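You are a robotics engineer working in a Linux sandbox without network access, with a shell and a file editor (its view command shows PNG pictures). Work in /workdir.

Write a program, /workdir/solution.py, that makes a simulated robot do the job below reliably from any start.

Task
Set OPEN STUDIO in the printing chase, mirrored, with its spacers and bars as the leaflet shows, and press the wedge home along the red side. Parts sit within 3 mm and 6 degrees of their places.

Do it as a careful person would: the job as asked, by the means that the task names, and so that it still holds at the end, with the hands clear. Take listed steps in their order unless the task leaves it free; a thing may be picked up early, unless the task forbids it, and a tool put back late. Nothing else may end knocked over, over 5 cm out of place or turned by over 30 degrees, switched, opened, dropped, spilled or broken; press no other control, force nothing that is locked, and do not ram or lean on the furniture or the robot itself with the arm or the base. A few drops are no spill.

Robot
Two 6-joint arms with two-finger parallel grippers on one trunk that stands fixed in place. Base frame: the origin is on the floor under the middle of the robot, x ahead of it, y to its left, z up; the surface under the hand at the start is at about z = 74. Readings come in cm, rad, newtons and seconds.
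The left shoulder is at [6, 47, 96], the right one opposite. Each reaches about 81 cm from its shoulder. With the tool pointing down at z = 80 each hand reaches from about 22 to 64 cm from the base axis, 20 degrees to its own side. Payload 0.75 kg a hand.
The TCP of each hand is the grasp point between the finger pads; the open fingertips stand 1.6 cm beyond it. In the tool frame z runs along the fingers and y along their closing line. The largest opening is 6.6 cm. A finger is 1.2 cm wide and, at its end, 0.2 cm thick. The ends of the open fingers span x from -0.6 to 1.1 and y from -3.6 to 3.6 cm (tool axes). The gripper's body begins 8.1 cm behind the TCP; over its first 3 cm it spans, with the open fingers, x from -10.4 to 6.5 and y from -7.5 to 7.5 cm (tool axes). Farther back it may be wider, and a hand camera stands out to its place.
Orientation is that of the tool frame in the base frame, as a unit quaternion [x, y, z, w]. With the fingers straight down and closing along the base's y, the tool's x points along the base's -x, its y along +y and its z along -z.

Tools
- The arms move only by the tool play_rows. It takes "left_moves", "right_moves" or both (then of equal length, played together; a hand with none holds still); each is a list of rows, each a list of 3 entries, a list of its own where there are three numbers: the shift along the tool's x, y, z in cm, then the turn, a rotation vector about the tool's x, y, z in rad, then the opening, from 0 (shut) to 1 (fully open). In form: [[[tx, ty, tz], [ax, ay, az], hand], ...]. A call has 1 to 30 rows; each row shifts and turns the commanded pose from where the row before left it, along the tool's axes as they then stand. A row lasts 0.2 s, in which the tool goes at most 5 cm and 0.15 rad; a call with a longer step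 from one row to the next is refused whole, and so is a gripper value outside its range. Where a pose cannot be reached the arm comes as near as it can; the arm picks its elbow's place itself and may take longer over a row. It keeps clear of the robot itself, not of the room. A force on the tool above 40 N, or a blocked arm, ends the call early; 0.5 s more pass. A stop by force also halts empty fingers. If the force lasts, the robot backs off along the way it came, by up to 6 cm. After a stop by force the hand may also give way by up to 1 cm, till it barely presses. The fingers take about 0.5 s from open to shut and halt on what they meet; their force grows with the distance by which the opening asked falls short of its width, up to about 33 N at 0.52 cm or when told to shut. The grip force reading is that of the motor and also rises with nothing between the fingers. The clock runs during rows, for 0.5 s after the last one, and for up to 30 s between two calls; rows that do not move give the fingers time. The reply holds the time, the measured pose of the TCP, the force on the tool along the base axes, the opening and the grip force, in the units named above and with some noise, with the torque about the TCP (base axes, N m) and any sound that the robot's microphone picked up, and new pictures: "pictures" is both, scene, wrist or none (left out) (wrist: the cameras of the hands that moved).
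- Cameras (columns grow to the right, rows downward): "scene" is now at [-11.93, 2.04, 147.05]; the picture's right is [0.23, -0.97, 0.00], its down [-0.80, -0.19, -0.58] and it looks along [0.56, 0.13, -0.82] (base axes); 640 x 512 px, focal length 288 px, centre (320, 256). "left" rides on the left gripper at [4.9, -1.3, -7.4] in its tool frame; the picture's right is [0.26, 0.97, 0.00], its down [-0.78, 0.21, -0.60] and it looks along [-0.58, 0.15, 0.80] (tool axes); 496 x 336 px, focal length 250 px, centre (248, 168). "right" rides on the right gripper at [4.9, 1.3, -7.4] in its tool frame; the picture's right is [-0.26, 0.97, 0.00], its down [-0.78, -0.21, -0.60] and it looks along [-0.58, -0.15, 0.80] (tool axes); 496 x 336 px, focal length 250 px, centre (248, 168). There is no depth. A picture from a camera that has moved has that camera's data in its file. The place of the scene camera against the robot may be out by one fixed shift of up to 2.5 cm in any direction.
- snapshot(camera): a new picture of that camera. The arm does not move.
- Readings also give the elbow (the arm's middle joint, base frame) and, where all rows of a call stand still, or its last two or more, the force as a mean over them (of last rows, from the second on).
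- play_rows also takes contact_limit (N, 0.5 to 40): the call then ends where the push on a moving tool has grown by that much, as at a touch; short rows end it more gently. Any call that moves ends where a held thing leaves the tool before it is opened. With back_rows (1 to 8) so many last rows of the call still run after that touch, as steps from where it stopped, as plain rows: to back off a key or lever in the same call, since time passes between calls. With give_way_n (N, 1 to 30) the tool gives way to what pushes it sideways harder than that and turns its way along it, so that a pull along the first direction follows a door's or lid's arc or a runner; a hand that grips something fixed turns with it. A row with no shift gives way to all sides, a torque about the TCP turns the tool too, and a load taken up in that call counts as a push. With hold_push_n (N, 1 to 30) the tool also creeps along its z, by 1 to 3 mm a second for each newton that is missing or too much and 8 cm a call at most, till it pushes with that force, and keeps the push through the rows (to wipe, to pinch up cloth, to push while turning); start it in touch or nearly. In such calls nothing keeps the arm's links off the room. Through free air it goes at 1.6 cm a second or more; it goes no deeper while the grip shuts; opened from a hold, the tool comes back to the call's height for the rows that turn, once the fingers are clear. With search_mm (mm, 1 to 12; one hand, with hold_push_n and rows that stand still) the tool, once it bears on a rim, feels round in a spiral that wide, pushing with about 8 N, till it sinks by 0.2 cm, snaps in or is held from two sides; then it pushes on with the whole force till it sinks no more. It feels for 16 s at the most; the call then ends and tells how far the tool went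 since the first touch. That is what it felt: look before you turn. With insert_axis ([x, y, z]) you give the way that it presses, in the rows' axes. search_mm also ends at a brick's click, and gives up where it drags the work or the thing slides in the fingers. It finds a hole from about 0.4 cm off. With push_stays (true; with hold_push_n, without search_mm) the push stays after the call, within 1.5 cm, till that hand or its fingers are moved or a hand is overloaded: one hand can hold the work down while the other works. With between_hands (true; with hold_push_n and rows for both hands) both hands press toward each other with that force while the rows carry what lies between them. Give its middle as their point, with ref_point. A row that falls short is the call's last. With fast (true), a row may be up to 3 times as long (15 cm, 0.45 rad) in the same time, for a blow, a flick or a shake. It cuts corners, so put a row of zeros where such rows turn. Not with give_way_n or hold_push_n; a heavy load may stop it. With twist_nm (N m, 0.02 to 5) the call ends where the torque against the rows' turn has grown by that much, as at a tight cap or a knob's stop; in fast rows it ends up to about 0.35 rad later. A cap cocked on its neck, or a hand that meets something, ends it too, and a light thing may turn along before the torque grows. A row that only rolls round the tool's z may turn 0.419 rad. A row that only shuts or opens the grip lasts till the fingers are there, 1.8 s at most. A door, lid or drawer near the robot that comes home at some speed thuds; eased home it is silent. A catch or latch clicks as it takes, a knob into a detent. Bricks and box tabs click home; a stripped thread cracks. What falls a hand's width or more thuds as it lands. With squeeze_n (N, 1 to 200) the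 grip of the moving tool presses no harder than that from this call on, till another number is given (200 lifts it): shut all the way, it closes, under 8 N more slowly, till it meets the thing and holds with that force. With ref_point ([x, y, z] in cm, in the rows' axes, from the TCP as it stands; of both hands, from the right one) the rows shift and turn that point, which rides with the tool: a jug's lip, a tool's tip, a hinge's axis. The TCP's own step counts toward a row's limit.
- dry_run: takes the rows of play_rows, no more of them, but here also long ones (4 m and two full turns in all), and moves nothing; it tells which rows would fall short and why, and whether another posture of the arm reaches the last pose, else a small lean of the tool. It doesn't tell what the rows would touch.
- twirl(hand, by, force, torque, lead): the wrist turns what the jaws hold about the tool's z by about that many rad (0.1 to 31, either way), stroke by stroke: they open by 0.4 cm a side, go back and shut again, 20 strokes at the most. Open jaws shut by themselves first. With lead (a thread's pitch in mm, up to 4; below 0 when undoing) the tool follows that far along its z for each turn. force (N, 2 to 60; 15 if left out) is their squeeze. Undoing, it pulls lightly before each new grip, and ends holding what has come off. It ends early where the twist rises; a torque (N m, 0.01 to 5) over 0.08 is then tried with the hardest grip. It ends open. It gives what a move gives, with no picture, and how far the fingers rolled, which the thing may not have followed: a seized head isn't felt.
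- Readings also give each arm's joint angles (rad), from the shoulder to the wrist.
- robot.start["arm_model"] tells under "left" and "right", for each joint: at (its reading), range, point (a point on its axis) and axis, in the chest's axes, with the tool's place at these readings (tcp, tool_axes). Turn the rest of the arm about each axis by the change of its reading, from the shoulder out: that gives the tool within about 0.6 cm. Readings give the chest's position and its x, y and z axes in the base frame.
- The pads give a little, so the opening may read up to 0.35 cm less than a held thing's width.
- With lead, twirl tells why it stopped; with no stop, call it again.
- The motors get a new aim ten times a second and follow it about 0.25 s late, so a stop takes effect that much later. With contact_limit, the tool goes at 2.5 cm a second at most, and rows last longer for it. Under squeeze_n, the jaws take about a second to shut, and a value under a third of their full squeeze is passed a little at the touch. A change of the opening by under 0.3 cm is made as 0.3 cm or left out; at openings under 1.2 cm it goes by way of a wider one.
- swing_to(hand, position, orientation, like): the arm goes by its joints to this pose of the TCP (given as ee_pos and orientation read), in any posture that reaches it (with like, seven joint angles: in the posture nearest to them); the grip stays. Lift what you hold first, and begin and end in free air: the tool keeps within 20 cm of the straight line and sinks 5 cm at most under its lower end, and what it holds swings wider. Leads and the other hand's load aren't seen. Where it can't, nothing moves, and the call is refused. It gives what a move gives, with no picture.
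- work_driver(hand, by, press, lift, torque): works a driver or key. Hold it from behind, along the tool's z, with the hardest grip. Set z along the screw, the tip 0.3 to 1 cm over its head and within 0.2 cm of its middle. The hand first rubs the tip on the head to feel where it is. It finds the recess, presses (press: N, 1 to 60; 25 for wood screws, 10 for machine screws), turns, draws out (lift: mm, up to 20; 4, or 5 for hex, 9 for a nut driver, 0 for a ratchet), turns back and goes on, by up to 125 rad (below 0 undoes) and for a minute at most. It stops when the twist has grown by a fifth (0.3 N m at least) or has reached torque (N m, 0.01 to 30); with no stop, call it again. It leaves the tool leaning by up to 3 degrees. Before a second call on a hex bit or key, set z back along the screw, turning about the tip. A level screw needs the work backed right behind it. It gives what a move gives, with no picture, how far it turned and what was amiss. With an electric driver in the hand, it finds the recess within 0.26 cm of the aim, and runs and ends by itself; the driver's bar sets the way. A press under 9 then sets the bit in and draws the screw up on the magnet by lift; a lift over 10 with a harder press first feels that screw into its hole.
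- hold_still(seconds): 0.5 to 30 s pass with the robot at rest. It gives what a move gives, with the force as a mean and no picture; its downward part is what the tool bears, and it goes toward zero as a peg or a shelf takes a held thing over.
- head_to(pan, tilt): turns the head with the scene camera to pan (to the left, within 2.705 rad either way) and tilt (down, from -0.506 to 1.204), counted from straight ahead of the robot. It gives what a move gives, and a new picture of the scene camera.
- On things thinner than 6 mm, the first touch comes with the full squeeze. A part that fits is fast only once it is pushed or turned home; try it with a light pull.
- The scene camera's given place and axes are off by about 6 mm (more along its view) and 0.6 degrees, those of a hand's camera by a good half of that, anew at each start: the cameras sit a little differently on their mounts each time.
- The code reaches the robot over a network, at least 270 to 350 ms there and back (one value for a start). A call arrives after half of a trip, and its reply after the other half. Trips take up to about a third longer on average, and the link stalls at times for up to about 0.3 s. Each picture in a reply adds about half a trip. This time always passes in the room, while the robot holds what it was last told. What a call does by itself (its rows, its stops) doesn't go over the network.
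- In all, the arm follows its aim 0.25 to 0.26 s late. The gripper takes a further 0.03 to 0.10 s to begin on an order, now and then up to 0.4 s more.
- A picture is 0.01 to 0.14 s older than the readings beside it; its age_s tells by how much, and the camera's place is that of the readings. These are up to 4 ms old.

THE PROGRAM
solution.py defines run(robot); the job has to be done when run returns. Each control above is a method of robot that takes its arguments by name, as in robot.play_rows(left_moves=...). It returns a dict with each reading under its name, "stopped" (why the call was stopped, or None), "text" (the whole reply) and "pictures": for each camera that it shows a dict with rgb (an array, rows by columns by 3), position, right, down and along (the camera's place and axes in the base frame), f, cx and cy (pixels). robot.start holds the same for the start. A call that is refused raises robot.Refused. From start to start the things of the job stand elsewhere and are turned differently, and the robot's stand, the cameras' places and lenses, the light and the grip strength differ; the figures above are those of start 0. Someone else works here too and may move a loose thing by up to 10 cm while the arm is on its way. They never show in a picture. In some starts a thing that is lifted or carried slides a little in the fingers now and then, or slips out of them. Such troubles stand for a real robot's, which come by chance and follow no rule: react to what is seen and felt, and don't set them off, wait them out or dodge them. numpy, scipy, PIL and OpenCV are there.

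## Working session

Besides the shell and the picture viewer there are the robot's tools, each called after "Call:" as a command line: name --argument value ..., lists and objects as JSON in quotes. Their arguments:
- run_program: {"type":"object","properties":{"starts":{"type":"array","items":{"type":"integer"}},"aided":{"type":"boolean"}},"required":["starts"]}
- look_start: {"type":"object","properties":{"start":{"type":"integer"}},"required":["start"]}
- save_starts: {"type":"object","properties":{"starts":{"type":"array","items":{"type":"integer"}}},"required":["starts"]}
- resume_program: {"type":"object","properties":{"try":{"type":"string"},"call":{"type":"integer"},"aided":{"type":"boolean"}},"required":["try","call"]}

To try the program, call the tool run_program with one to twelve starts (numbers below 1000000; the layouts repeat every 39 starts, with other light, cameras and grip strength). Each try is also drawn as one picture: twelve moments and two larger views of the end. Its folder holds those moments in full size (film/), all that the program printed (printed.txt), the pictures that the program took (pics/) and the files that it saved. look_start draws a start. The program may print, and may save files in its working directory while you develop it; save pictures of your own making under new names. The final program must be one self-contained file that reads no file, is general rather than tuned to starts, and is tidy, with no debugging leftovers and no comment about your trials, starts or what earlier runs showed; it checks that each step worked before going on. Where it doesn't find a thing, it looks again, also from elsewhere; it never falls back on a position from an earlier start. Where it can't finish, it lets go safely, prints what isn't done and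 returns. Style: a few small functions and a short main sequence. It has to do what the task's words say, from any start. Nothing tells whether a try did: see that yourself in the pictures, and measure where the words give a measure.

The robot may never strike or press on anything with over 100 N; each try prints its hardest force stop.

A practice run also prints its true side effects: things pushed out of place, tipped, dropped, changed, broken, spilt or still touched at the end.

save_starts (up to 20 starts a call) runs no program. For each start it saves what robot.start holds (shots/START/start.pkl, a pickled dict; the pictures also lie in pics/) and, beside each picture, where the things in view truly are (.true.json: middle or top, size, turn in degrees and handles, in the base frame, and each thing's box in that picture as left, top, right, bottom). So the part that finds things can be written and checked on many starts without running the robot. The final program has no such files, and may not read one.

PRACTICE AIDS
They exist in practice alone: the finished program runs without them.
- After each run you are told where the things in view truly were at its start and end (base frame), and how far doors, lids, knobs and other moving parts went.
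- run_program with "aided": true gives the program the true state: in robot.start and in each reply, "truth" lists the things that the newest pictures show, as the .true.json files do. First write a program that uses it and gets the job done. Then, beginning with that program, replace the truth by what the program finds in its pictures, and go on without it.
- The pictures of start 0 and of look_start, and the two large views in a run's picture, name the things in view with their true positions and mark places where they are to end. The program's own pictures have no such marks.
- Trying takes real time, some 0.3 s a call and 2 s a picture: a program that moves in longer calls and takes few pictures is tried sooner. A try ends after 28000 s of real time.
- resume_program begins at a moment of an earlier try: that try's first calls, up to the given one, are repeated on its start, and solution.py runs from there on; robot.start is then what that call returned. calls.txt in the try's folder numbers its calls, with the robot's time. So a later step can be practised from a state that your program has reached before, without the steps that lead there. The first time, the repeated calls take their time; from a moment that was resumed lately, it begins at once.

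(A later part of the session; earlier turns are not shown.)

```bash
cd /workdir && cat src/p4_world.py
```

```text
# ---------------------------------------------------------------- the world: arm errors and things in one filter

STOCK = dict.fromkeys(SHAPES, 1) | {"O": 2, "spacer": 2, "bar": 2}
SURE = 0.88                                                 # belief that leaves no doubt of what a thing is
SLOTS = 32                                                  # things that the filter has room for
LETTERS = tuple("OPENSTUDI")
PARTS = ("spacer", "bar", "wedge")
BOARDS = ("letter board", "bar board")
FLAT_KINDS = ("chase", "leaflet", *BOARDS)
ARM_ERRORS = np.repeat([0.045, 0.01, 0.6, 0.01, 0.3, 0.012, 0.12, 0.005], [6, 4, 3, 3, 3, 3, 3, 3])
SLID = np.array([0.3, 0.3, 0.002, 0.0002, 0.0002, 0.05])    # deviations of a thing that was pushed on its base
TUMBLED = np.array([0.4, 0.4, 0.3, 0.15, 0.15, 0.15])       # and of one that may have tipped as well


class Thing:
    def __init__(self, kind, pose, slot):
        self.kind, self.pose, self.slot = kind, pose, slot
        self.cells = slice(56 + 6 * slot, 62 + 6 * slot)
        self.flat = kind in FLAT_KINDS      # known to lie flat on what is under it
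        self.seen = -1                      # number of the last picture that showed it
        self.misses = 0                     # pictures since then that should have shown it
        self.sightings = 0
        self.rating = 0                     # the best belief that a picture gave it
        self.detail = 0                     # pixels a cm in the best picture that told what it is
        self.failures = []                  # poses of a hand that could not take it
        self.held = self.placed = self.inspected = self.gauged = self.staged = self.cramped = self.pressed = False

    @property
    def shape(self):
        return SHAPES[self.kind]

    @property
    def sure(self):
        confirmed = self.rating > SURE and not self.misses and (self.inspected or not self.fallen)
        return self.held or self.kind == "leaflet" or confirmed

    @property
    def fallen(self):
        return self.shape.colour_at(self.pose) == "brown"

    @property
    def upright(self):
        return self.pose[2, 2] > 0.75

    @property
    def position(self):
        return self.pose[:3, 3]


class World:
    """A Kalman filter over the errors of both arms (28 numbers each) and the poses of all things."""

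    def __init__(self, robot):
        self.errors, self.things, self.count = np.zeros(56), [], 0
        self.covariance = np.diag(np.r_[ARM_ERRORS, ARM_ERRORS, np.zeros(6 * SLOTS)] ** 2)
        self.home = None                    # where the chase stood
        self.forme = []                     # the parts in the chase, in the order of setting
        self.snapped = False                # whether the wedge was heard to go home
        self.focus = None                   # the thing that was last to be moved aside
        self.hands = [Hand(robot, self, name) for name in SIDES]

    @property
    def chase(self):
        return self.all("chase")[0]

    def lacks(self, kind):
        return len([thing for thing in self.all(kind) if thing.sure]) < STOCK[kind]

    def shown(self, kind):
        """Whether the last picture showed a thing of this kind."""
        return any(thing.seen == self.count for thing in self.all(kind))

    def all(self, kind):
        """The things of a kind, the surest first."""
        things = [thing for thing in self.things if thing.kind == kind]
        return sorted(things, key=lambda thing: (thing.misses, not thing.sure, -thing.rating))

    def loose(self):
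        """The parts that are still to be set."""
        return [thing for thing in self.things if thing.kind in LETTERS + PARTS and not thing.placed]

    def in_chase(self, thing):
        return (np.abs(apply(inv(self.chase.pose), thing.position)[:2]) < INNER + 1.5).all()

    def placed(self, *without):
        return [(thing.shape, thing.pose) for thing in self.things if thing not in without]

    def add(self, kind, pose, deviations):
        slot = min(set(range(len(self.things) + 1)) - {thing.slot for thing in self.things})
        self.things.append(Thing(kind, pose, slot))
        self.reset(self.things[-1], pose, deviations)
        return self.things[-1]

    def reset(self, thing, pose, deviations):
        thing.pose = max(pose @ thing.shape.alike, key=lambda pose: round(pose[2, 2], 3))
        thing.flat, thing.misses, thing.sightings = thing.kind in FLAT_KINDS, 0, 0
        self.covariance[thing.cells] = self.covariance[:, thing.cells] = 0
        self.loosen(thing, deviations)

    def lodge(self, thing, seat):
        """A part has been put at about this pose in the chase, and shares the chase's uncertainty from now on."""
        chase, tie = self.chase, np.eye(len(self.covariance))
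        poses = chase.pose @ seat @ thing.shape.alike
        thing.pose = min(poses, key=lambda pose: norm(twist_between(thing.pose, pose)[3:]))
        thing.flat, thing.placed, thing.misses = True, True, 0
        tie[thing.cells] = lever(thing.position - chase.position) @ tie[chase.cells]
        self.covariance = tie @ self.covariance @ tie.T
        self.loosen(thing, (0.2, 0.2, 0.04, 0.004, 0.004, 0.1 / thing.shape.radius))

    def loosen(self, thing, deviations):
        self.covariance[thing.cells, thing.cells] += np.diag(np.square(deviations))

    def slide_chase(self, pose, deviation):
        """The chase has been pushed to about this pose, with all that is in it."""
        chase, slopes = self.chase, np.zeros((len(self.covariance), 6))
        motion = pose @ inv(chase.pose)
        for thing in self.things:
            if thing is chase or thing.placed:
                thing.pose = motion @ thing.pose
                slopes[thing.cells] = lever(thing.position - pose[:3, 3]) * SLID * (1, 1, 0, 0, 0, 0.5) * deviation / 0.3
                self.loosen(thing, SLID * 0.3 * thing.placed)
        self.covariance += slopes @ slopes.T

    def correct(self, slopes, residual, noise):
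        gain = self.covariance @ slopes.T @ inv(slopes @ self.covariance @ slopes.T + noise)
        keep, step = np.eye(len(gain)) - gain @ slopes, gain @ residual
        self.covariance = keep @ self.covariance @ keep.T + gain @ noise @ gain.T
        self.errors += step[:56]
        for thing in self.things:
            thing.pose = nudged(thing.pose, step[thing.cells])

    def drift(self, hand, travel):
        """Let the part of an arm's error that no model explains change with the joints' travel."""
        cells, kept = slice(hand.cells.stop - 6, hand.cells.stop), np.exp(-travel - 0.01)
        self.errors[cells] *= kept
        self.covariance[cells] *= kept
        self.covariance[:, cells] *= kept
        self.covariance[cells, cells] += np.diag(ARM_ERRORS[-6:] ** 2) * (1 - kept ** 2)

    def view_slopes(self, hand, thing):
        """How a thing's pose, as the hand's camera sees it, depends on the state; and its covariance."""
        slopes = np.zeros((6, len(self.covariance)))
        slopes[:, thing.cells] = np.eye(6)
        slopes[:, hand.cells] = -lever(thing.position - hand.pose[:3, 3]) @ hand.error_slopes()
        return slopes, slopes @ self.covariance @ slopes.T + 1e-9 * np.eye(6)

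    def absorb(self, hand, picture, thing, match, rating):
        """Take a match into the filter.  A thing that is not where it was has been moved."""
        slopes, spread = self.view_slopes(hand, thing)
        noise = inv(match.weight + np.diag([0.1, 0.1, 0.1, 1, 1, 1]))
        pose = min(match.pose @ thing.shape.alike, key=lambda pose: norm(twist_between(thing.pose, pose)[3:]))
        residual = twist_between(thing.pose, pose) + noise @ match.pull
        noise = noise * np.interp(match.score, (0.5, 0.8), (9, 1)) + np.diag(np.repeat([0.02, 0.003], 3) ** 2)
        if thing.kind in FLAT_KINDS[1:]:        # their outlines are too often hidden to be trusted far
            noise = noise + np.diag([0.4, 0.4, 3, 0.3, 0.3, 0.03]) ** 2
        surprise = residual @ inv(spread + noise) @ residual
        if surprise > 25:
            slide = np.abs(residual) * (SLID > 0.01)
            thing.flat &= thing.kind in FLAT_KINDS or residual @ inv(spread + noise + np.diag(slide ** 2)) @ residual < 25
            self.loosen(thing, slide if thing.flat else np.abs(residual) + TUMBLED)
        note("absorb", thing, match, rating, surprise)
        self.correct(slopes, residual, noise)
        thing.seen, thing.misses, thing.sightings = self.count, 0, thing.sightings + 1
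        thing.rating = max(thing.rating, rating)
        self.flatten(thing)
        picture.pose = hand.pose @ hand.mount

    def ground(self, position):
        """Height of what a part at this position would lie on."""
        for thing in self.things:
            inside = np.abs(apply(inv(thing.pose), position)[:2])
            if thing.kind == "chase" and (inside < INNER).all():
                return thing.position[2] + FLOOR
            if thing.kind in BOARDS and (inside < thing.shape.half[:2]).all():
                return TABLE + MAT_HEIGHT
        return TABLE

    def flatten(self, thing):
        """Once a thing is clearly lying flat, hold its height and tilt to that."""
        level = levelled(thing.pose)
        level[2, 3] = self.ground(thing.position) + thing.shape.height(level)
        residual, slopes = twist_between(thing.pose, level)[2:5], np.eye(len(self.covariance))[thing.cells][2:5]
        spread = slopes @ self.covariance @ slopes.T + np.diag([0.06, 0.006, 0.006]) ** 2
        sure = thing.sightings > 1 and (spread.diagonal() < (0.04, 0.002, 0.002)).all()
        if sure and not thing.flat and residual @ inv(spread) @ residual < 9:
            self.correct(slopes, residual, np.diag([0.03, 0.002, 0.002]) ** 2)
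            thing.flat = True

    def expected(self, hand, picture, thing):
        """Match of a known thing where it should be, with its belief and the share of it in view."""
        others, distance = self.placed(thing), norm(thing.position - picture.eye)
        in_view = picture.sees(apply(thing.pose, thing.shape.corners * 0.9), Solids(others)).mean()
        spread = self.view_slopes(hand, thing)[1]
        blur = np.sqrt(spread.diagonal() @ np.repeat([1, thing.shape.radius ** 2], 3)) * picture.focal / distance
        if blur > 30 + thing.shape.radius or (thing.shape.radius < 4 and (in_view < 0.3 or distance > 40)):
            return None, 0, 0
        match = fit(picture, thing.shape, thing.pose, spread, others, search=blur > 3)
        if match.count < (45 if thing.kind == "chase" else 25 if thing.kind in BOARDS else 14):
            return None, 0, 0
        return match, belief(picture, thing.shape, match, others), in_view

    def track(self, hand, picture, thing):
        """Look for a known thing where it should be, then a little farther round."""
        (match, rating, in_view), others = self.expected(hand, picture, thing), self.placed(thing)
        if match is None:
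            return
        if rating < 0.75 and in_view > 0.45 and thing.kind not in FLAT_KINDS[1:]:
            spread = self.view_slopes(hand, thing)[1] + np.diag((SLID * 1.5 if thing.flat else TUMBLED) ** 2)
            second = fit(picture, thing.shape, thing.pose, spread, others)
            better = belief(picture, thing.shape, second, others)
            if better > max(rating + 0.12, 0.7) and not (thing.placed and sticks_in(thing.shape, second.pose, others)):
                match, rating = second, better
        if thing.kind not in FLAT_KINDS and not thing.placed and rating > 0.3:
            match, rating = self.reread(picture, thing, match, rating)
        known = thing.rating > SURE and match.count > 30 and match.score > (0.62 if thing.kind == "chase" else 0.7)
        if known or (rating > 0.62 and match.score > 0.5):
            self.absorb(hand, picture, thing, match, rating)
        elif in_view > 0.8 and norm(thing.position - picture.eye) < 32 and thing.kind not in FLAT_KINDS[1:]:
            thing.misses += 1
        note("track", thing, match, rating, in_view)

    def reread(self, picture, thing, match, rating):
        """Let the most detailed picture so far decide what a thing is and which way round it lies."""
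        others = self.placed(thing)
        detail = detail_of(picture, thing.shape, match.pose, others)
        if detail > thing.detail:
            better, kind, other = recognise(picture, thing.kind, match.pose, others, search=False)
            if better > 0.74:
                thing.detail = detail
                turned = min(norm(twist_between(match.pose, pose)[3:]) for pose in other.pose @ thing.shape.alike) > 1
                if kind != thing.kind or turned:
                    note("reread", thing, kind, other, rating, better, detail)
                    thing.kind = kind
                    self.reset(thing, other.pose, TUMBLED * 3)
                    return other, better
        return match, rating

    def examine(self, thing, first, second):
        """Tell from pictures from two sides whether a part in the chase lies flat or is perched on an edge."""
        shape, level, others = thing.shape, levelled(thing.pose), self.placed(thing)
        level[2, 3] = self.chase.position[2] + FLOOR + shape.height(level)

        def weigh(pose, lift, tilt):
            spread, scores = np.diag([0.25, 0.25, lift, tilt, tilt, 0.1 / shape.radius]) ** 2, []
            for picture in (first, second, first):
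                match = fit(picture, shape, pose, spread, others, search=len(scores) < 2)
                pose, scores = match.pose, scores + [match.score]
                spread = inv(inv(spread) + match.weight) + np.diag(np.repeat([0.05, 0.005], 3)) ** 2
            return np.mean(scores[1:]), pose
        sides = [(level[:3, axis] * sign, 2 * shape.half[axis]) for axis in (0, 1) for sign in (1, -1)]
        perches = [nudged(level, np.r_[rise / 2 * Z, np.cross(way, Z) * min(rise / length, 0.6)])
                   for way, length in sides for rise in (0.7, 1.3)]
        flat, _ = weigh(level, 0.06, 0.01)
        perched, pose = max((weigh(pose, 0.1, 0.1 / shape.radius) for pose in perches), key=FIRST)
        note("!examine", thing, flat, perched, twist_between(level, pose))
        if perched > flat + 0.1:
            self.reset(thing, pose, TUMBLED * 0.5)
        thing.misses = 2 * (max(flat, perched) < 0.62)

    def observe(self, hand, picture):
        """Track all known things in a picture, the best landmarks first."""
        def worth(thing):
            match, rating, _ = self.expected(hand, picture, thing)
            return 0 if match is None or thing.kind in FLAT_KINDS[1:] else min(rating, match.score) * match.count ** 0.15
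        due = [thing for thing in (self.things if hand.oriented else self.all("chase"))
               if not thing.held and thing.seen < self.count]
        for thing in sorted(due, key=worth, reverse=True):
            self.track(hand, picture, thing)
        if sum(thing.placed and thing.seen == self.count for thing in self.things) > 1:
            self.chase.seen = self.count        # it also shows by the parts in it
        self.forget()

    def forget(self):
        """Drop the things that no longer show, and more spacers, bars or wedges than there are."""
        surplus = [thing for kind in PARTS if not self.lacks(kind) for thing in self.all(kind)[STOCK[kind]:]]
        self.things = [thing for thing in self.things if thing.placed or thing.held or thing.kind == "chase"
                       or (thing.misses < 1 + 2 * (thing.rating > SURE) and thing not in surplus)]

    def discover(self, hand, picture, spots):
        """Check spots against the picture, and take in the things that they turn out to be."""
        camera = picture.pose
        found = [recognise(picture, kind, pose, self.trusted(kind)) for _, kind, pose in spots
                 if not self.taken(picture, kind, pose)]
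        for rating, kind, match in sorted(found, key=lambda result: -result[0]):
            match.pose = picture.pose @ inv(camera) @ match.pose
            plain = in_plain_view(picture, SHAPES[kind], match) and not self.taken(picture, kind, match.pose)
            note("found" if plain else "unfit", kind, match, rating)
            if plain and rating > (0.62 if kind in BOARDS else SURE if kind == "chase" else 0.74):
                self.adopt(hand, picture, kind, match, rating)
        self.forget()

    def trusted(self, kind):
        """Shapes and poses of the things that a new find of this kind must not clash with."""
        return [(thing.shape, thing.pose) for thing in self.things
                if thing.sure and not kind == thing.kind in FLAT_KINDS]

    def taken(self, picture, kind, pose):
        """Whether a thing of this kind at this pose would stick in others, or is explained by them."""
        core, eye = apply(pose, grid(*[(-0.6, 0, 0.6)] * 3) * SHAPES[kind].half), picture.eye
        if kind in FLAT_KINDS:
            flat = [(thing.shape, thing.pose) for thing in self.things if kind != thing.kind in FLAT_KINDS]
            return (Solids(flat).distance(core) < 0.9).mean() > 0.1
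        behind, others = eye + (core - eye) * (TABLE + 0.9 - eye[2]) / (core[:, 2:] - eye[2]), self.trusted(kind)
        return Solids(others).hide(eye, behind).mean() > 0.65 or sticks_in(SHAPES[kind], pose, others)

    def adopt(self, hand, picture, kind, match, rating):
        """A find takes the place of a doubtful thing there, or of a lost one of its kind, or is a new one."""
        pose, deviations, shape = match.pose, TUMBLED * 3, SHAPES[kind]
        if kind in FLAT_KINDS:
            pose, deviations = shift(*pose[:2, 3], TABLE + shape.half[2]) @ turn(Z, heading(pose)), SLID * 15
        if kind == "chase" and self.shown(kind):
            return
        rivals = [thing for thing in self.things if kind == thing.kind in BOARDS
                  or not (thing.sure or thing.kind in FLAT_KINDS or kind in FLAT_KINDS)
                  and Solids([(shape, pose)]).distance(apply(thing.pose, thing.shape.corners * 0.4)).min() < 0.3]
        if any(thing.rating > rating and not thing.misses for thing in rivals):
            return
        self.things = [thing for thing in self.things if thing not in rivals]
        lost = [thing for thing in self.all(kind) if thing.misses or kind in FLAT_KINDS]
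        if not lost and len(self.things) == SLOTS:
            return
        thing = lost[-1] if lost else self.add(kind, pose, deviations)
        if kind == "chase" and self.forme:
            self.slide_chase(pose, 1.5)
        elif kind not in FLAT_KINDS or norm(twist_between(thing.pose, pose) * (1, 1, 1, 9, 9, 9)) > 6:
            thing.placed = thing.gauged = thing.inspected = thing.staged = False
            thing.detail = detail_of(picture, shape, match.pose, self.placed(thing))
            self.reset(thing, pose, deviations)
        self.absorb(hand, picture, thing, match, rating)


def detail_of(picture, shape, pose, others):
    """Pixels a cm on a thing's top, or on a letter's face or foot; less if that is seen aslant or in part."""
    sight, up = picture.eye - pose[:3, 3], Z if shape.glyph is None else pose[:3, 2]
    top = apply(pose, grid(*[(-0.9, 0, 0.9)] * 3) * shape.half)
    shown = picture.sees(top[np.argsort(-top[:, 2])[:9]], Solids(others)).mean()
    return picture.focal * abs(sight @ up) / (sight @ sight) * shown ** 2


def sticks_in(shape, pose, others):
    core = apply(pose, grid(*[(-0.6, 0, 0.6)] * 3) * shape.half)
    return (Solids(others).distance(core + 0.3 * Z) < 0).mean() > 0.15


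def levelled(pose):
    """The pose turned by the least angle that stands one of its axes upright."""
    axis = pose[:3, np.abs(pose[2, :3]).argmax()]
    spin = np.cross(axis * np.sign(axis[2]), Z)
    return nudged(pose, np.r_[0, 0, 0, spin * np.arcsin(min(norm(spin), 1)) / (norm(spin) + 1e-12)])


def in_plain_view(picture, shape, match):
    """Whether a find lies on the table and enough of it shows to tell what it is."""
    foot = match.pose[2, 3] - shape.height(match.pose) - TABLE
    level = np.abs(match.pose[2, :3]).max() > (0.93 if shape.colour_at(match.pose) == "brown" else 0.75)
    shown = picture.sees(apply(match.pose, grid(*[(-0.9, 0, 0.9)] * 3) * shape.half), Solids([])).mean()
    return shown > (0.5 if shape.colour == "grey" else 0.7) and (shape.radius > 8 or (-1 < foot < 1.9 and level))
```

```bash
cd /workdir && cat src/p6_survey.py; sed -n 715,900p runs/041_start35/log.txt | grep -v -E "(track|absorb) (O|P|E|N|chase|leaflet|spacer#20)" | cut -c1-170 | head -90; cat show.py | head -30
```

```text
# ---------------------------------------------------------------- finding the things

TOPPLED = [turn(axis, angle) for axis in (Y, X) for angle in (np.pi / 2, -np.pi / 2)] + [turn(Y, np.pi)]


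def look(world, point, distance, bearing=(-0.3, 0, 1), hands=None):
    """Have the nearest hand that can do so take a picture of a point; gives the hand and the picture."""
    point = np.array(point, float)
    for hand in hands or sorted(world.hands, key=lambda hand: norm(point - shoulder(hand.side)) - 12 * hand.out):
        pose = hand.aim(point, distance, np.array(bearing, float))
        if pose is not None:
            hand.make_way()
            hand.opening = 0 if hand.held else OPENING
            try:
                hand.travel(pose)
            except NoWay:
                continue
            return hand, hand.see()
    return None, None


def scan(hand, picture, centre, kinds, toppled=False):
    """Take in all things of the given kinds that show round a point of a picture."""
    world = hand.world
    if any(kind in LETTER_WIDTH for kind in kinds):
        world.discover(hand, picture, spot_letters(picture, centre, 16))
    for kind in kinds:
        rests = TOPPLED * toppled if kind in LETTER_WIDTH else [UPRIGHT]
        rests = rests + {"wedge": TOPPLED[2:3], "spacer": TOPPLED[2:3] * toppled}.get(kind, [])
        for rest in rests * (world.lacks(kind) or kind in FLAT_KINDS):
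            world.discover(hand, picture, spot_boxes(picture, kind, rest, centre, 26 if kind in FLAT_KINDS else 18))


def follow_forme(world, picture, around):
    """Find a chase that is too full to show its outline by the letters that are set in it."""
    spots, letters = spot_letters(picture, around, 16), [thing for thing in world.forme if thing.kind in LETTERS]

    def support(motion):
        return sum(kind == thing.kind and norm(apply(motion, thing.position)[:2] - pose[:2, 3]) < 1.2
                   for _, kind, pose in spots for thing in letters)
    motions = [shift(*pose[:2, 3], 0) @ turn(Z, heading(pose @ flip) - heading(thing.pose)) @ shift(-thing.position * (1, 1, 0))
               for _, kind, pose in spots for thing in letters if kind == thing.kind for flip in thing.shape.alike]
    motion = max(motions, key=support, default=None)
    if motions and support(motion) >= max(3, len(letters) / 2):
        world.slide_chase(motion @ world.chase.pose, 1)


def find_chase(world, hand, around):
    """Find the chase from high up, so that this hand learns where it is in relation to it."""
    for offset in sorted(grid((0, -9, 7), (0, -12, 12), (0,)), key=norm):
        _, picture = look(world, around + offset, 36, (-0.45, -0.1 * hand.side, 1), [hand])
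        if picture and not world.shown("chase"):
            follow_forme(world, picture, around + offset)
            scan(hand, picture, around + offset, ["chase"])
            world.observe(hand, picture)
        if picture and world.shown("chase"):
            hand.oriented = True
            return world.chase
    raise Trouble(f"the {hand.name} hand does not find the chase")


def inspect(world, thing, bearing):
    """Look closely at a doubtful find; at a fallen letter from the side that shows its face or its foot."""
    thing.inspected, side = True, thing.pose[:3, 2] * (1, 1, 0)
    look(world, thing.position, 12 + 1.5 * thing.shape.radius, Z - side * np.sign(side[0]) if thing.fallen else bearing)


def search(world, kinds, around):
    """Look over the table, from a place outward and from several sides, till none of the kinds is lacking."""
    for thing in world.things:      # what is lacking may have been taken for another letter
        if thing.kind in LETTER_WIDTH:
            thing.detail = min(thing.detail, 8)
    sweeps = (((0, 0), (-0.3, 0, 1)), ((6, 6), (-0.1, 0.5, 1)), ((0, 6), (-0.1, -0.5, 1)), ((6, 0), (0.2, 0, 1)))
    stations = [(norm(point - around) + 14 * k, point, bearing, k > 0) for k, (offset, bearing) in enumerate(sweeps)
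                for point in world.home[:3, 3] + grid(range(-17, 15, 10), range(-36, 48, 12), (0,)) + (*offset, 0)]
    stations = [(0, around, (-0.3, 0, 1), False)] + sorted(stations, key=lambda station: station[0])
    for _, point, bearing, toppled in stations[:60]:
        hand, picture = look(world, point, 24, bearing)
        if picture:
            scan(hand, picture, point, kinds, toppled or sum(world.lacks(kind) for kind in kinds) == 1)
        for thing in world.things[:]:
            if thing.kind in kinds and world.lacks(thing.kind) and not (thing.sure or thing.misses or thing.inspected):
                inspect(world, thing, bearing)
        if not any(world.lacks(kind) for kind in kinds):
            return
    raise Trouble("not found: " + ", ".join(kind for kind in kinds if world.lacks(kind)))


def survey(world):
    """Find the chase with both hands, then the boards beside it and everything that goes into it."""
    for hand in world.hands:
        if not hand.mounts:
            hand.see()
    for hand, board, kinds in zip(world.hands, BOARDS, (LETTERS, PARTS)):
        known = world.all("chase")
        chase = find_chase(world, hand, known[0].position if known else np.array([49, 8, TABLE]))
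        if not world.all("leaflet"):
            behind = shift(chase.position + (15, 0, 14)) @ turn(Z, -np.pi / 2)
            world.add("leaflet", behind, [2.5, 2.5, 0.01, 0.001, 0.001, 0.04])
        middle = chase.position - 21 * hand.side * Y
        for point, distance in ((middle - 2 * X, 34), (chase.position, 24), (middle - 2 * X, 27)):
            _, picture = look(world, point, distance, (-0.45, -0.2 * hand.side, 1), [hand])
            if picture and not any(thing.sure for thing in world.all(board)):
                scan(hand, picture, middle, [board])
        world.home = chase.pose
        search(world, kinds, middle)
    world.home = world.chase.pose
    return True
 237 absorb wedge#18 [s0.84 n50 (39.72,-22.23,74.75 y64.8 t90.3)] 0.92 6.85
 237 track wedge#18 [s0.84 n50 (39.72,-22.23,74.75 y64.8 t90.3)] 0.92 0.38
 237 absorb bar#17 [s1.00 n29 (58.40,-16.03,75.66 y90.0 t0.1)] 0.96 2.55
 237 track bar#17 [s1.00 n29 (58.40,-16.03,75.66 y90.0 t0.1)] 0.96 0.50
 237 absorb spacer#19 [s0.69 n41 (48.03,-25.57,74.05 y-177.2 t80.3)] 0.75 55.64
 237 track spacer#19 [s0.69 n41 (48.03,-25.57,74.05 y-177.2 t80.3)] 0.75 1.00
 237 absorb bar board#15 [s0.87 n86 (52.19,-15.98,74.36 y89.9 t0.2)] 0.94 0.07
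 237 track bar board#15 [s0.87 n86 (52.19,-15.98,74.36 y89.9 t0.2)] 0.94 0.75
 238 settled 0.11
 242 settled 0.08
 243 take spacer#19 1.80 3.35 (0.28,-0.03,2.64 y90.1 t89.1)
 245 !trouble the fingers missed the spacer
 247 absorb bar#16 [s0.98 n85 (53.87,-12.64,75.66 y96.0 t0.2)] 0.99 2.11
 247 track bar#16 [s0.98 n85 (53.87,-12.64,75.66 y96.0 t0.2)] 0.99 1.00
 247 absorb bar#17 [s1.00 n66 (58.42,-16.02,75.63 y90.1 t0.1)] 1.00 2.19
 247 track bar#17 [s1.00 n66 (58.42,-16.02,75.63 y90.1 t0.1)] 1.00 0.50
 247 absorb wedge#18 [s0.84 n76 (39.67,-22.41,74.86 y64.9 t90.2)] 0.92 8.00
 247 track wedge#18 [s0.84 n76 (39.67,-22.41,74.86 y64.9 t90.2)] 0.92 1.00
 247 absorb spacer#19 [s0.83 n25 (47.69,-25.40,74.30 y-177.7 t83.3)] 0.89 95.66
 247 track spacer#19 [s0.83 n25 (47.69,-25.40,74.30 y-177.7 t83.3)] 0.89 1.00
 247 absorb bar board#15 [s0.93 n105 (52.14,-15.94,74.36 y89.9 t0.2)] 0.96 0.05
 247 track bar board#15 [s0.93 n105 (52.14,-15.94,74.36 y89.9 t0.2)] 0.96 0.50
 249 absorb bar#17 [s0.99 n34 (58.41,-15.82,75.64 y90.2 t0.1)] 0.93 4.96
 249 track bar#17 [s0.99 n34 (58.41,-15.82,75.64 y90.2 t0.1)] 0.93 0.50
 249 absorb spacer#19 [s0.65 n50 (47.50,-25.44,74.68 y-176.8 t84.5)] 0.79 2.25
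 249 track spacer#19 [s0.65 n50 (47.50,-25.44,74.68 y-176.8 t84.5)] 0.79 1.00
 249 absorb bar board#15 [s0.95 n71 (52.13,-15.94,74.39 y89.9 t0.2)] 0.84 0.18
 249 track bar board#15 [s0.95 n71 (52.13,-15.94,74.39 y89.9 t0.2)] 0.84 0.50
 255 settled 0.14
 257 settled 0.11
 258 take spacer#19 1.70 1.76 (0.41,-0.05,2.70 y-0.2 t90.1)
 258 !gauge spacer#19 1.76 1.70
 260 !stage spacer#19 (47.61,-25.43,75.70 y-86.2 t90.0) right 4.26 (30.60,18.72,75.27 y3.8 t168.5)
 262 absorb wedge#18 [s1.00 n37 (39.74,-22.28,74.72 y64.7 t90.1)] 1.00 2.12
 262 track wedge#18 [s1.00 n37 (39.74,-22.28,74.72 y64.7 t90.1)] 1.00 0.25
 262 absorb bar#17 [s0.87 n44 (58.42,-16.00,75.68 y90.1 t0.2)] 0.80 3.05
 262 track bar#17 [s0.87 n44 (58.42,-16.00,75.68 y90.1 t0.2)] 0.80 0.50
 262 absorb spacer#19 [s0.68 n34 (47.32,-24.95,75.35 y-88.2 t89.1)] 0.80 9.88
 262 track spacer#19 [s0.68 n34 (47.32,-24.95,75.35 y-88.2 t89.1)] 0.80 1.00
 262 absorb bar board#15 [s0.99 n40 (52.29,-15.99,74.40 y90.1 t0.0)] 0.98 0.04
 262 track bar board#15 [s0.99 n40 (52.29,-15.99,74.40 y90.1 t0.0)] 0.98 0.50
 262 track bar#16 [s0.90 n19 (53.97,-12.84,75.64 y95.9 t0.3)] 0.48 0.12
 267 settled 0.09
 269 settled 0.11
 270 take spacer#19 1.80 0.00 (-0.19,-0.00,2.62 y-89.9 t59.8)
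 272 !trouble the fingers missed the spacer
 274 absorb bar#17 [s1.00 n52 (58.46,-16.10,75.63 y90.2 t0.0)] 1.00 0.83
 274 track bar#17 [s1.00 n52 (58.46,-16.10,75.63 y90.2 t0.0)] 1.00 0.88
 274 absorb bar#16 [s0.90 n29 (54.01,-12.88,75.61 y96.0 t0.1)] 0.95 1.58
 274 track bar#16 [s0.90 n29 (54.01,-12.88,75.61 y96.0 t0.1)] 0.95 0.50
 274 absorb wedge#18 [s0.77 n75 (39.86,-22.40,74.68 y64.9 t90.0)] 0.88 1.57
 274 track wedge#18 [s0.77 n75 (39.86,-22.40,74.68 y64.9 t90.0)] 0.88 0.50
 274 absorb spacer#19 [s0.71 n22 (47.24,-25.23,75.41 y-88.6 t93.5)] 0.84 17.03
 274 track spacer#19 [s0.71 n22 (47.24,-25.23,75.41 y-88.6 t93.5)] 0.84 0.75
 274 absorb bar board#15 [s0.94 n61 (52.28,-15.98,74.40 y90.8 t0.0)] 0.97 0.12
 274 track bar board#15 [s0.94 n61 (52.28,-15.98,74.40 y90.8 t0.0)] 0.97 0.50
 274 !stage spacer#19 (47.40,-25.27,75.26 y-86.8 t91.0) right 4.50 (30.60,-9.28,75.27 y-86.9 t11.5)
 277 absorb bar#17 [s1.00 n54 (58.47,-15.83,75.62 y90.4 t0.0)] 1.00 2.05
 277 track bar#17 [s1.00 n54 (58.47,-15.83,75.62 y90.4 t0.0)] 1.00 0.75
 277 absorb bar#16 [s0.97 n72 (54.03,-12.84,75.62 y95.9 t0.1)] 0.94 0.48
 277 track bar#16 [s0.97 n72 (54.03,-12.84,75.62 y95.9 t0.1)] 0.94 1.00
 277 absorb wedge#18 [s0.68 n77 (39.86,-22.50,74.77 y65.0 t90.0)] 0.84 1.84
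 277 track wedge#18 [s0.68 n77 (39.86,-22.50,74.77 y65.0 t90.0)] 0.84 0.38
 277 absorb spacer#19 [s0.75 n37 (47.28,-25.75,75.14 y-86.8 t93.3)] 0.83 63.02
 277 track spacer#19 [s0.75 n37 (47.28,-25.75,75.14 y-86.8 t93.3)] 0.83 0.75
 277 absorb bar board#15 [s0.89 n77 (52.31,-15.97,74.38 y90.0 t0.1)] 0.94 0.29
 277 track bar board#15 [s0.89 n77 (52.31,-15.97,74.38 y90.0 t0.1)] 0.94 0.38
 280 settled 0.12
 281 settled 0.08
 282 take spacer#19 1.80 0.00 (-0.72,0.13,2.26 y89.8 t135.7)
 284 !trouble the fingers missed the spacer
 286 absorb bar#16 [s0.85 n88 (54.15,-12.63,75.79 y95.5 t0.8)] 0.93 12.02
 286 track bar#16 [s0.85 n88 (54.15,-12.63,75.79 y95.5 t0.8)] 0.93 1.00
 286 absorb bar#17 [s0.99 n28 (58.55,-16.04,75.60 y90.1 t0.2)] 0.95 3.28
 286 track bar#17 [s0.99 n28 (58.55,-16.04,75.60 y90.1 t0.2)] 0.95 0.50
 286 absorb wedge#18 [s0.78 n63 (39.82,-22.79,74.74 y65.3 t90.0)] 0.89 25.03
 286 track wedge#18 [s0.78 n63 (39.82,-22.79,74.74 y65.3 t90.0)] 0.89 0.50
 286 absorb spacer#19 [s0.79 n20 (47.32,-24.97,74.90 y-90.1 t98.7)] 0.85 155.15
 286 track spacer#19 [s0.79 n20 (47.32,-24.97,74.90 y-90.1 t98.7)] 0.85 1.00
 286 absorb bar board#15 [s0.91 n97 (52.41,-15.74,74.32 y88.9 t0.2)] 0.96 1.10
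 286 track bar board#15 [s0.91 n97 (52.41,-15.74,74.32 y88.9 t0.2)] 0.96 0.75
 286 !stage spacer#19 (47.45,-24.96,74.60 y-90.0 t98.4) right 4.89 (30.60,-9.28,75.27 y-90.4 t11.5)
 289 absorb bar#17 [s0.90 n51 (58.58,-15.66,75.67 y90.5 t0.3)] 0.95 7.38
 289 track bar#17 [s0.90 n51 (58.58,-15.66,75.67 y90.5 t0.3)] 0.95 0.75
 289 absorb bar#16 [s0.80 n55 (54.09,-12.87,75.63 y96.1 t0.1)] 0.90 7.27
 289 track bar#16 [s0.80 n55 (54.09,-12.87,75.63 y96.1 t0.1)] 0.90 0.38
 289 absorb spacer#19 [s0.81 n43 (47.70,-25.04,73.96 y-93.3 t97.5)] 0.90 5.79
 289 track spacer#19 [s0.81 n43 (47.70,-25.04,73.96 y-93.3 t97.5)] 0.90 0.62
 289 absorb bar board#15 [s0.95 n35 (52.34,-15.69,74.39 y89.4 t0.1)] 0.97 0.93
 289 track bar board#15 [s0.95 n35 (52.34,-15.69,74.39 y89.4 t0.1)] 0.97 0.25
"""show.py run calls [scale] [cols] [raw]"""
from off import *
r=Run(sys.argv[1]);c=eval(sys.argv[2]);c=[min(r.snaps,key=lambda k:abs(k-x)) for x in c]
tile([r.overlay(k,float(sys.argv[3]) if len(sys.argv)>3 else 1,len(sys.argv)>5) for k in c],int(sys.argv[4]) if len(sys.argv)>4 else 3,'v/a.png')
```

```bash
cd /workdir && export OMP_NUM_THREADS=1 && python3 show.py 041_start35 "[36,38,237,247,249,262]" 1.3 3
```

```text
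(no output)
```

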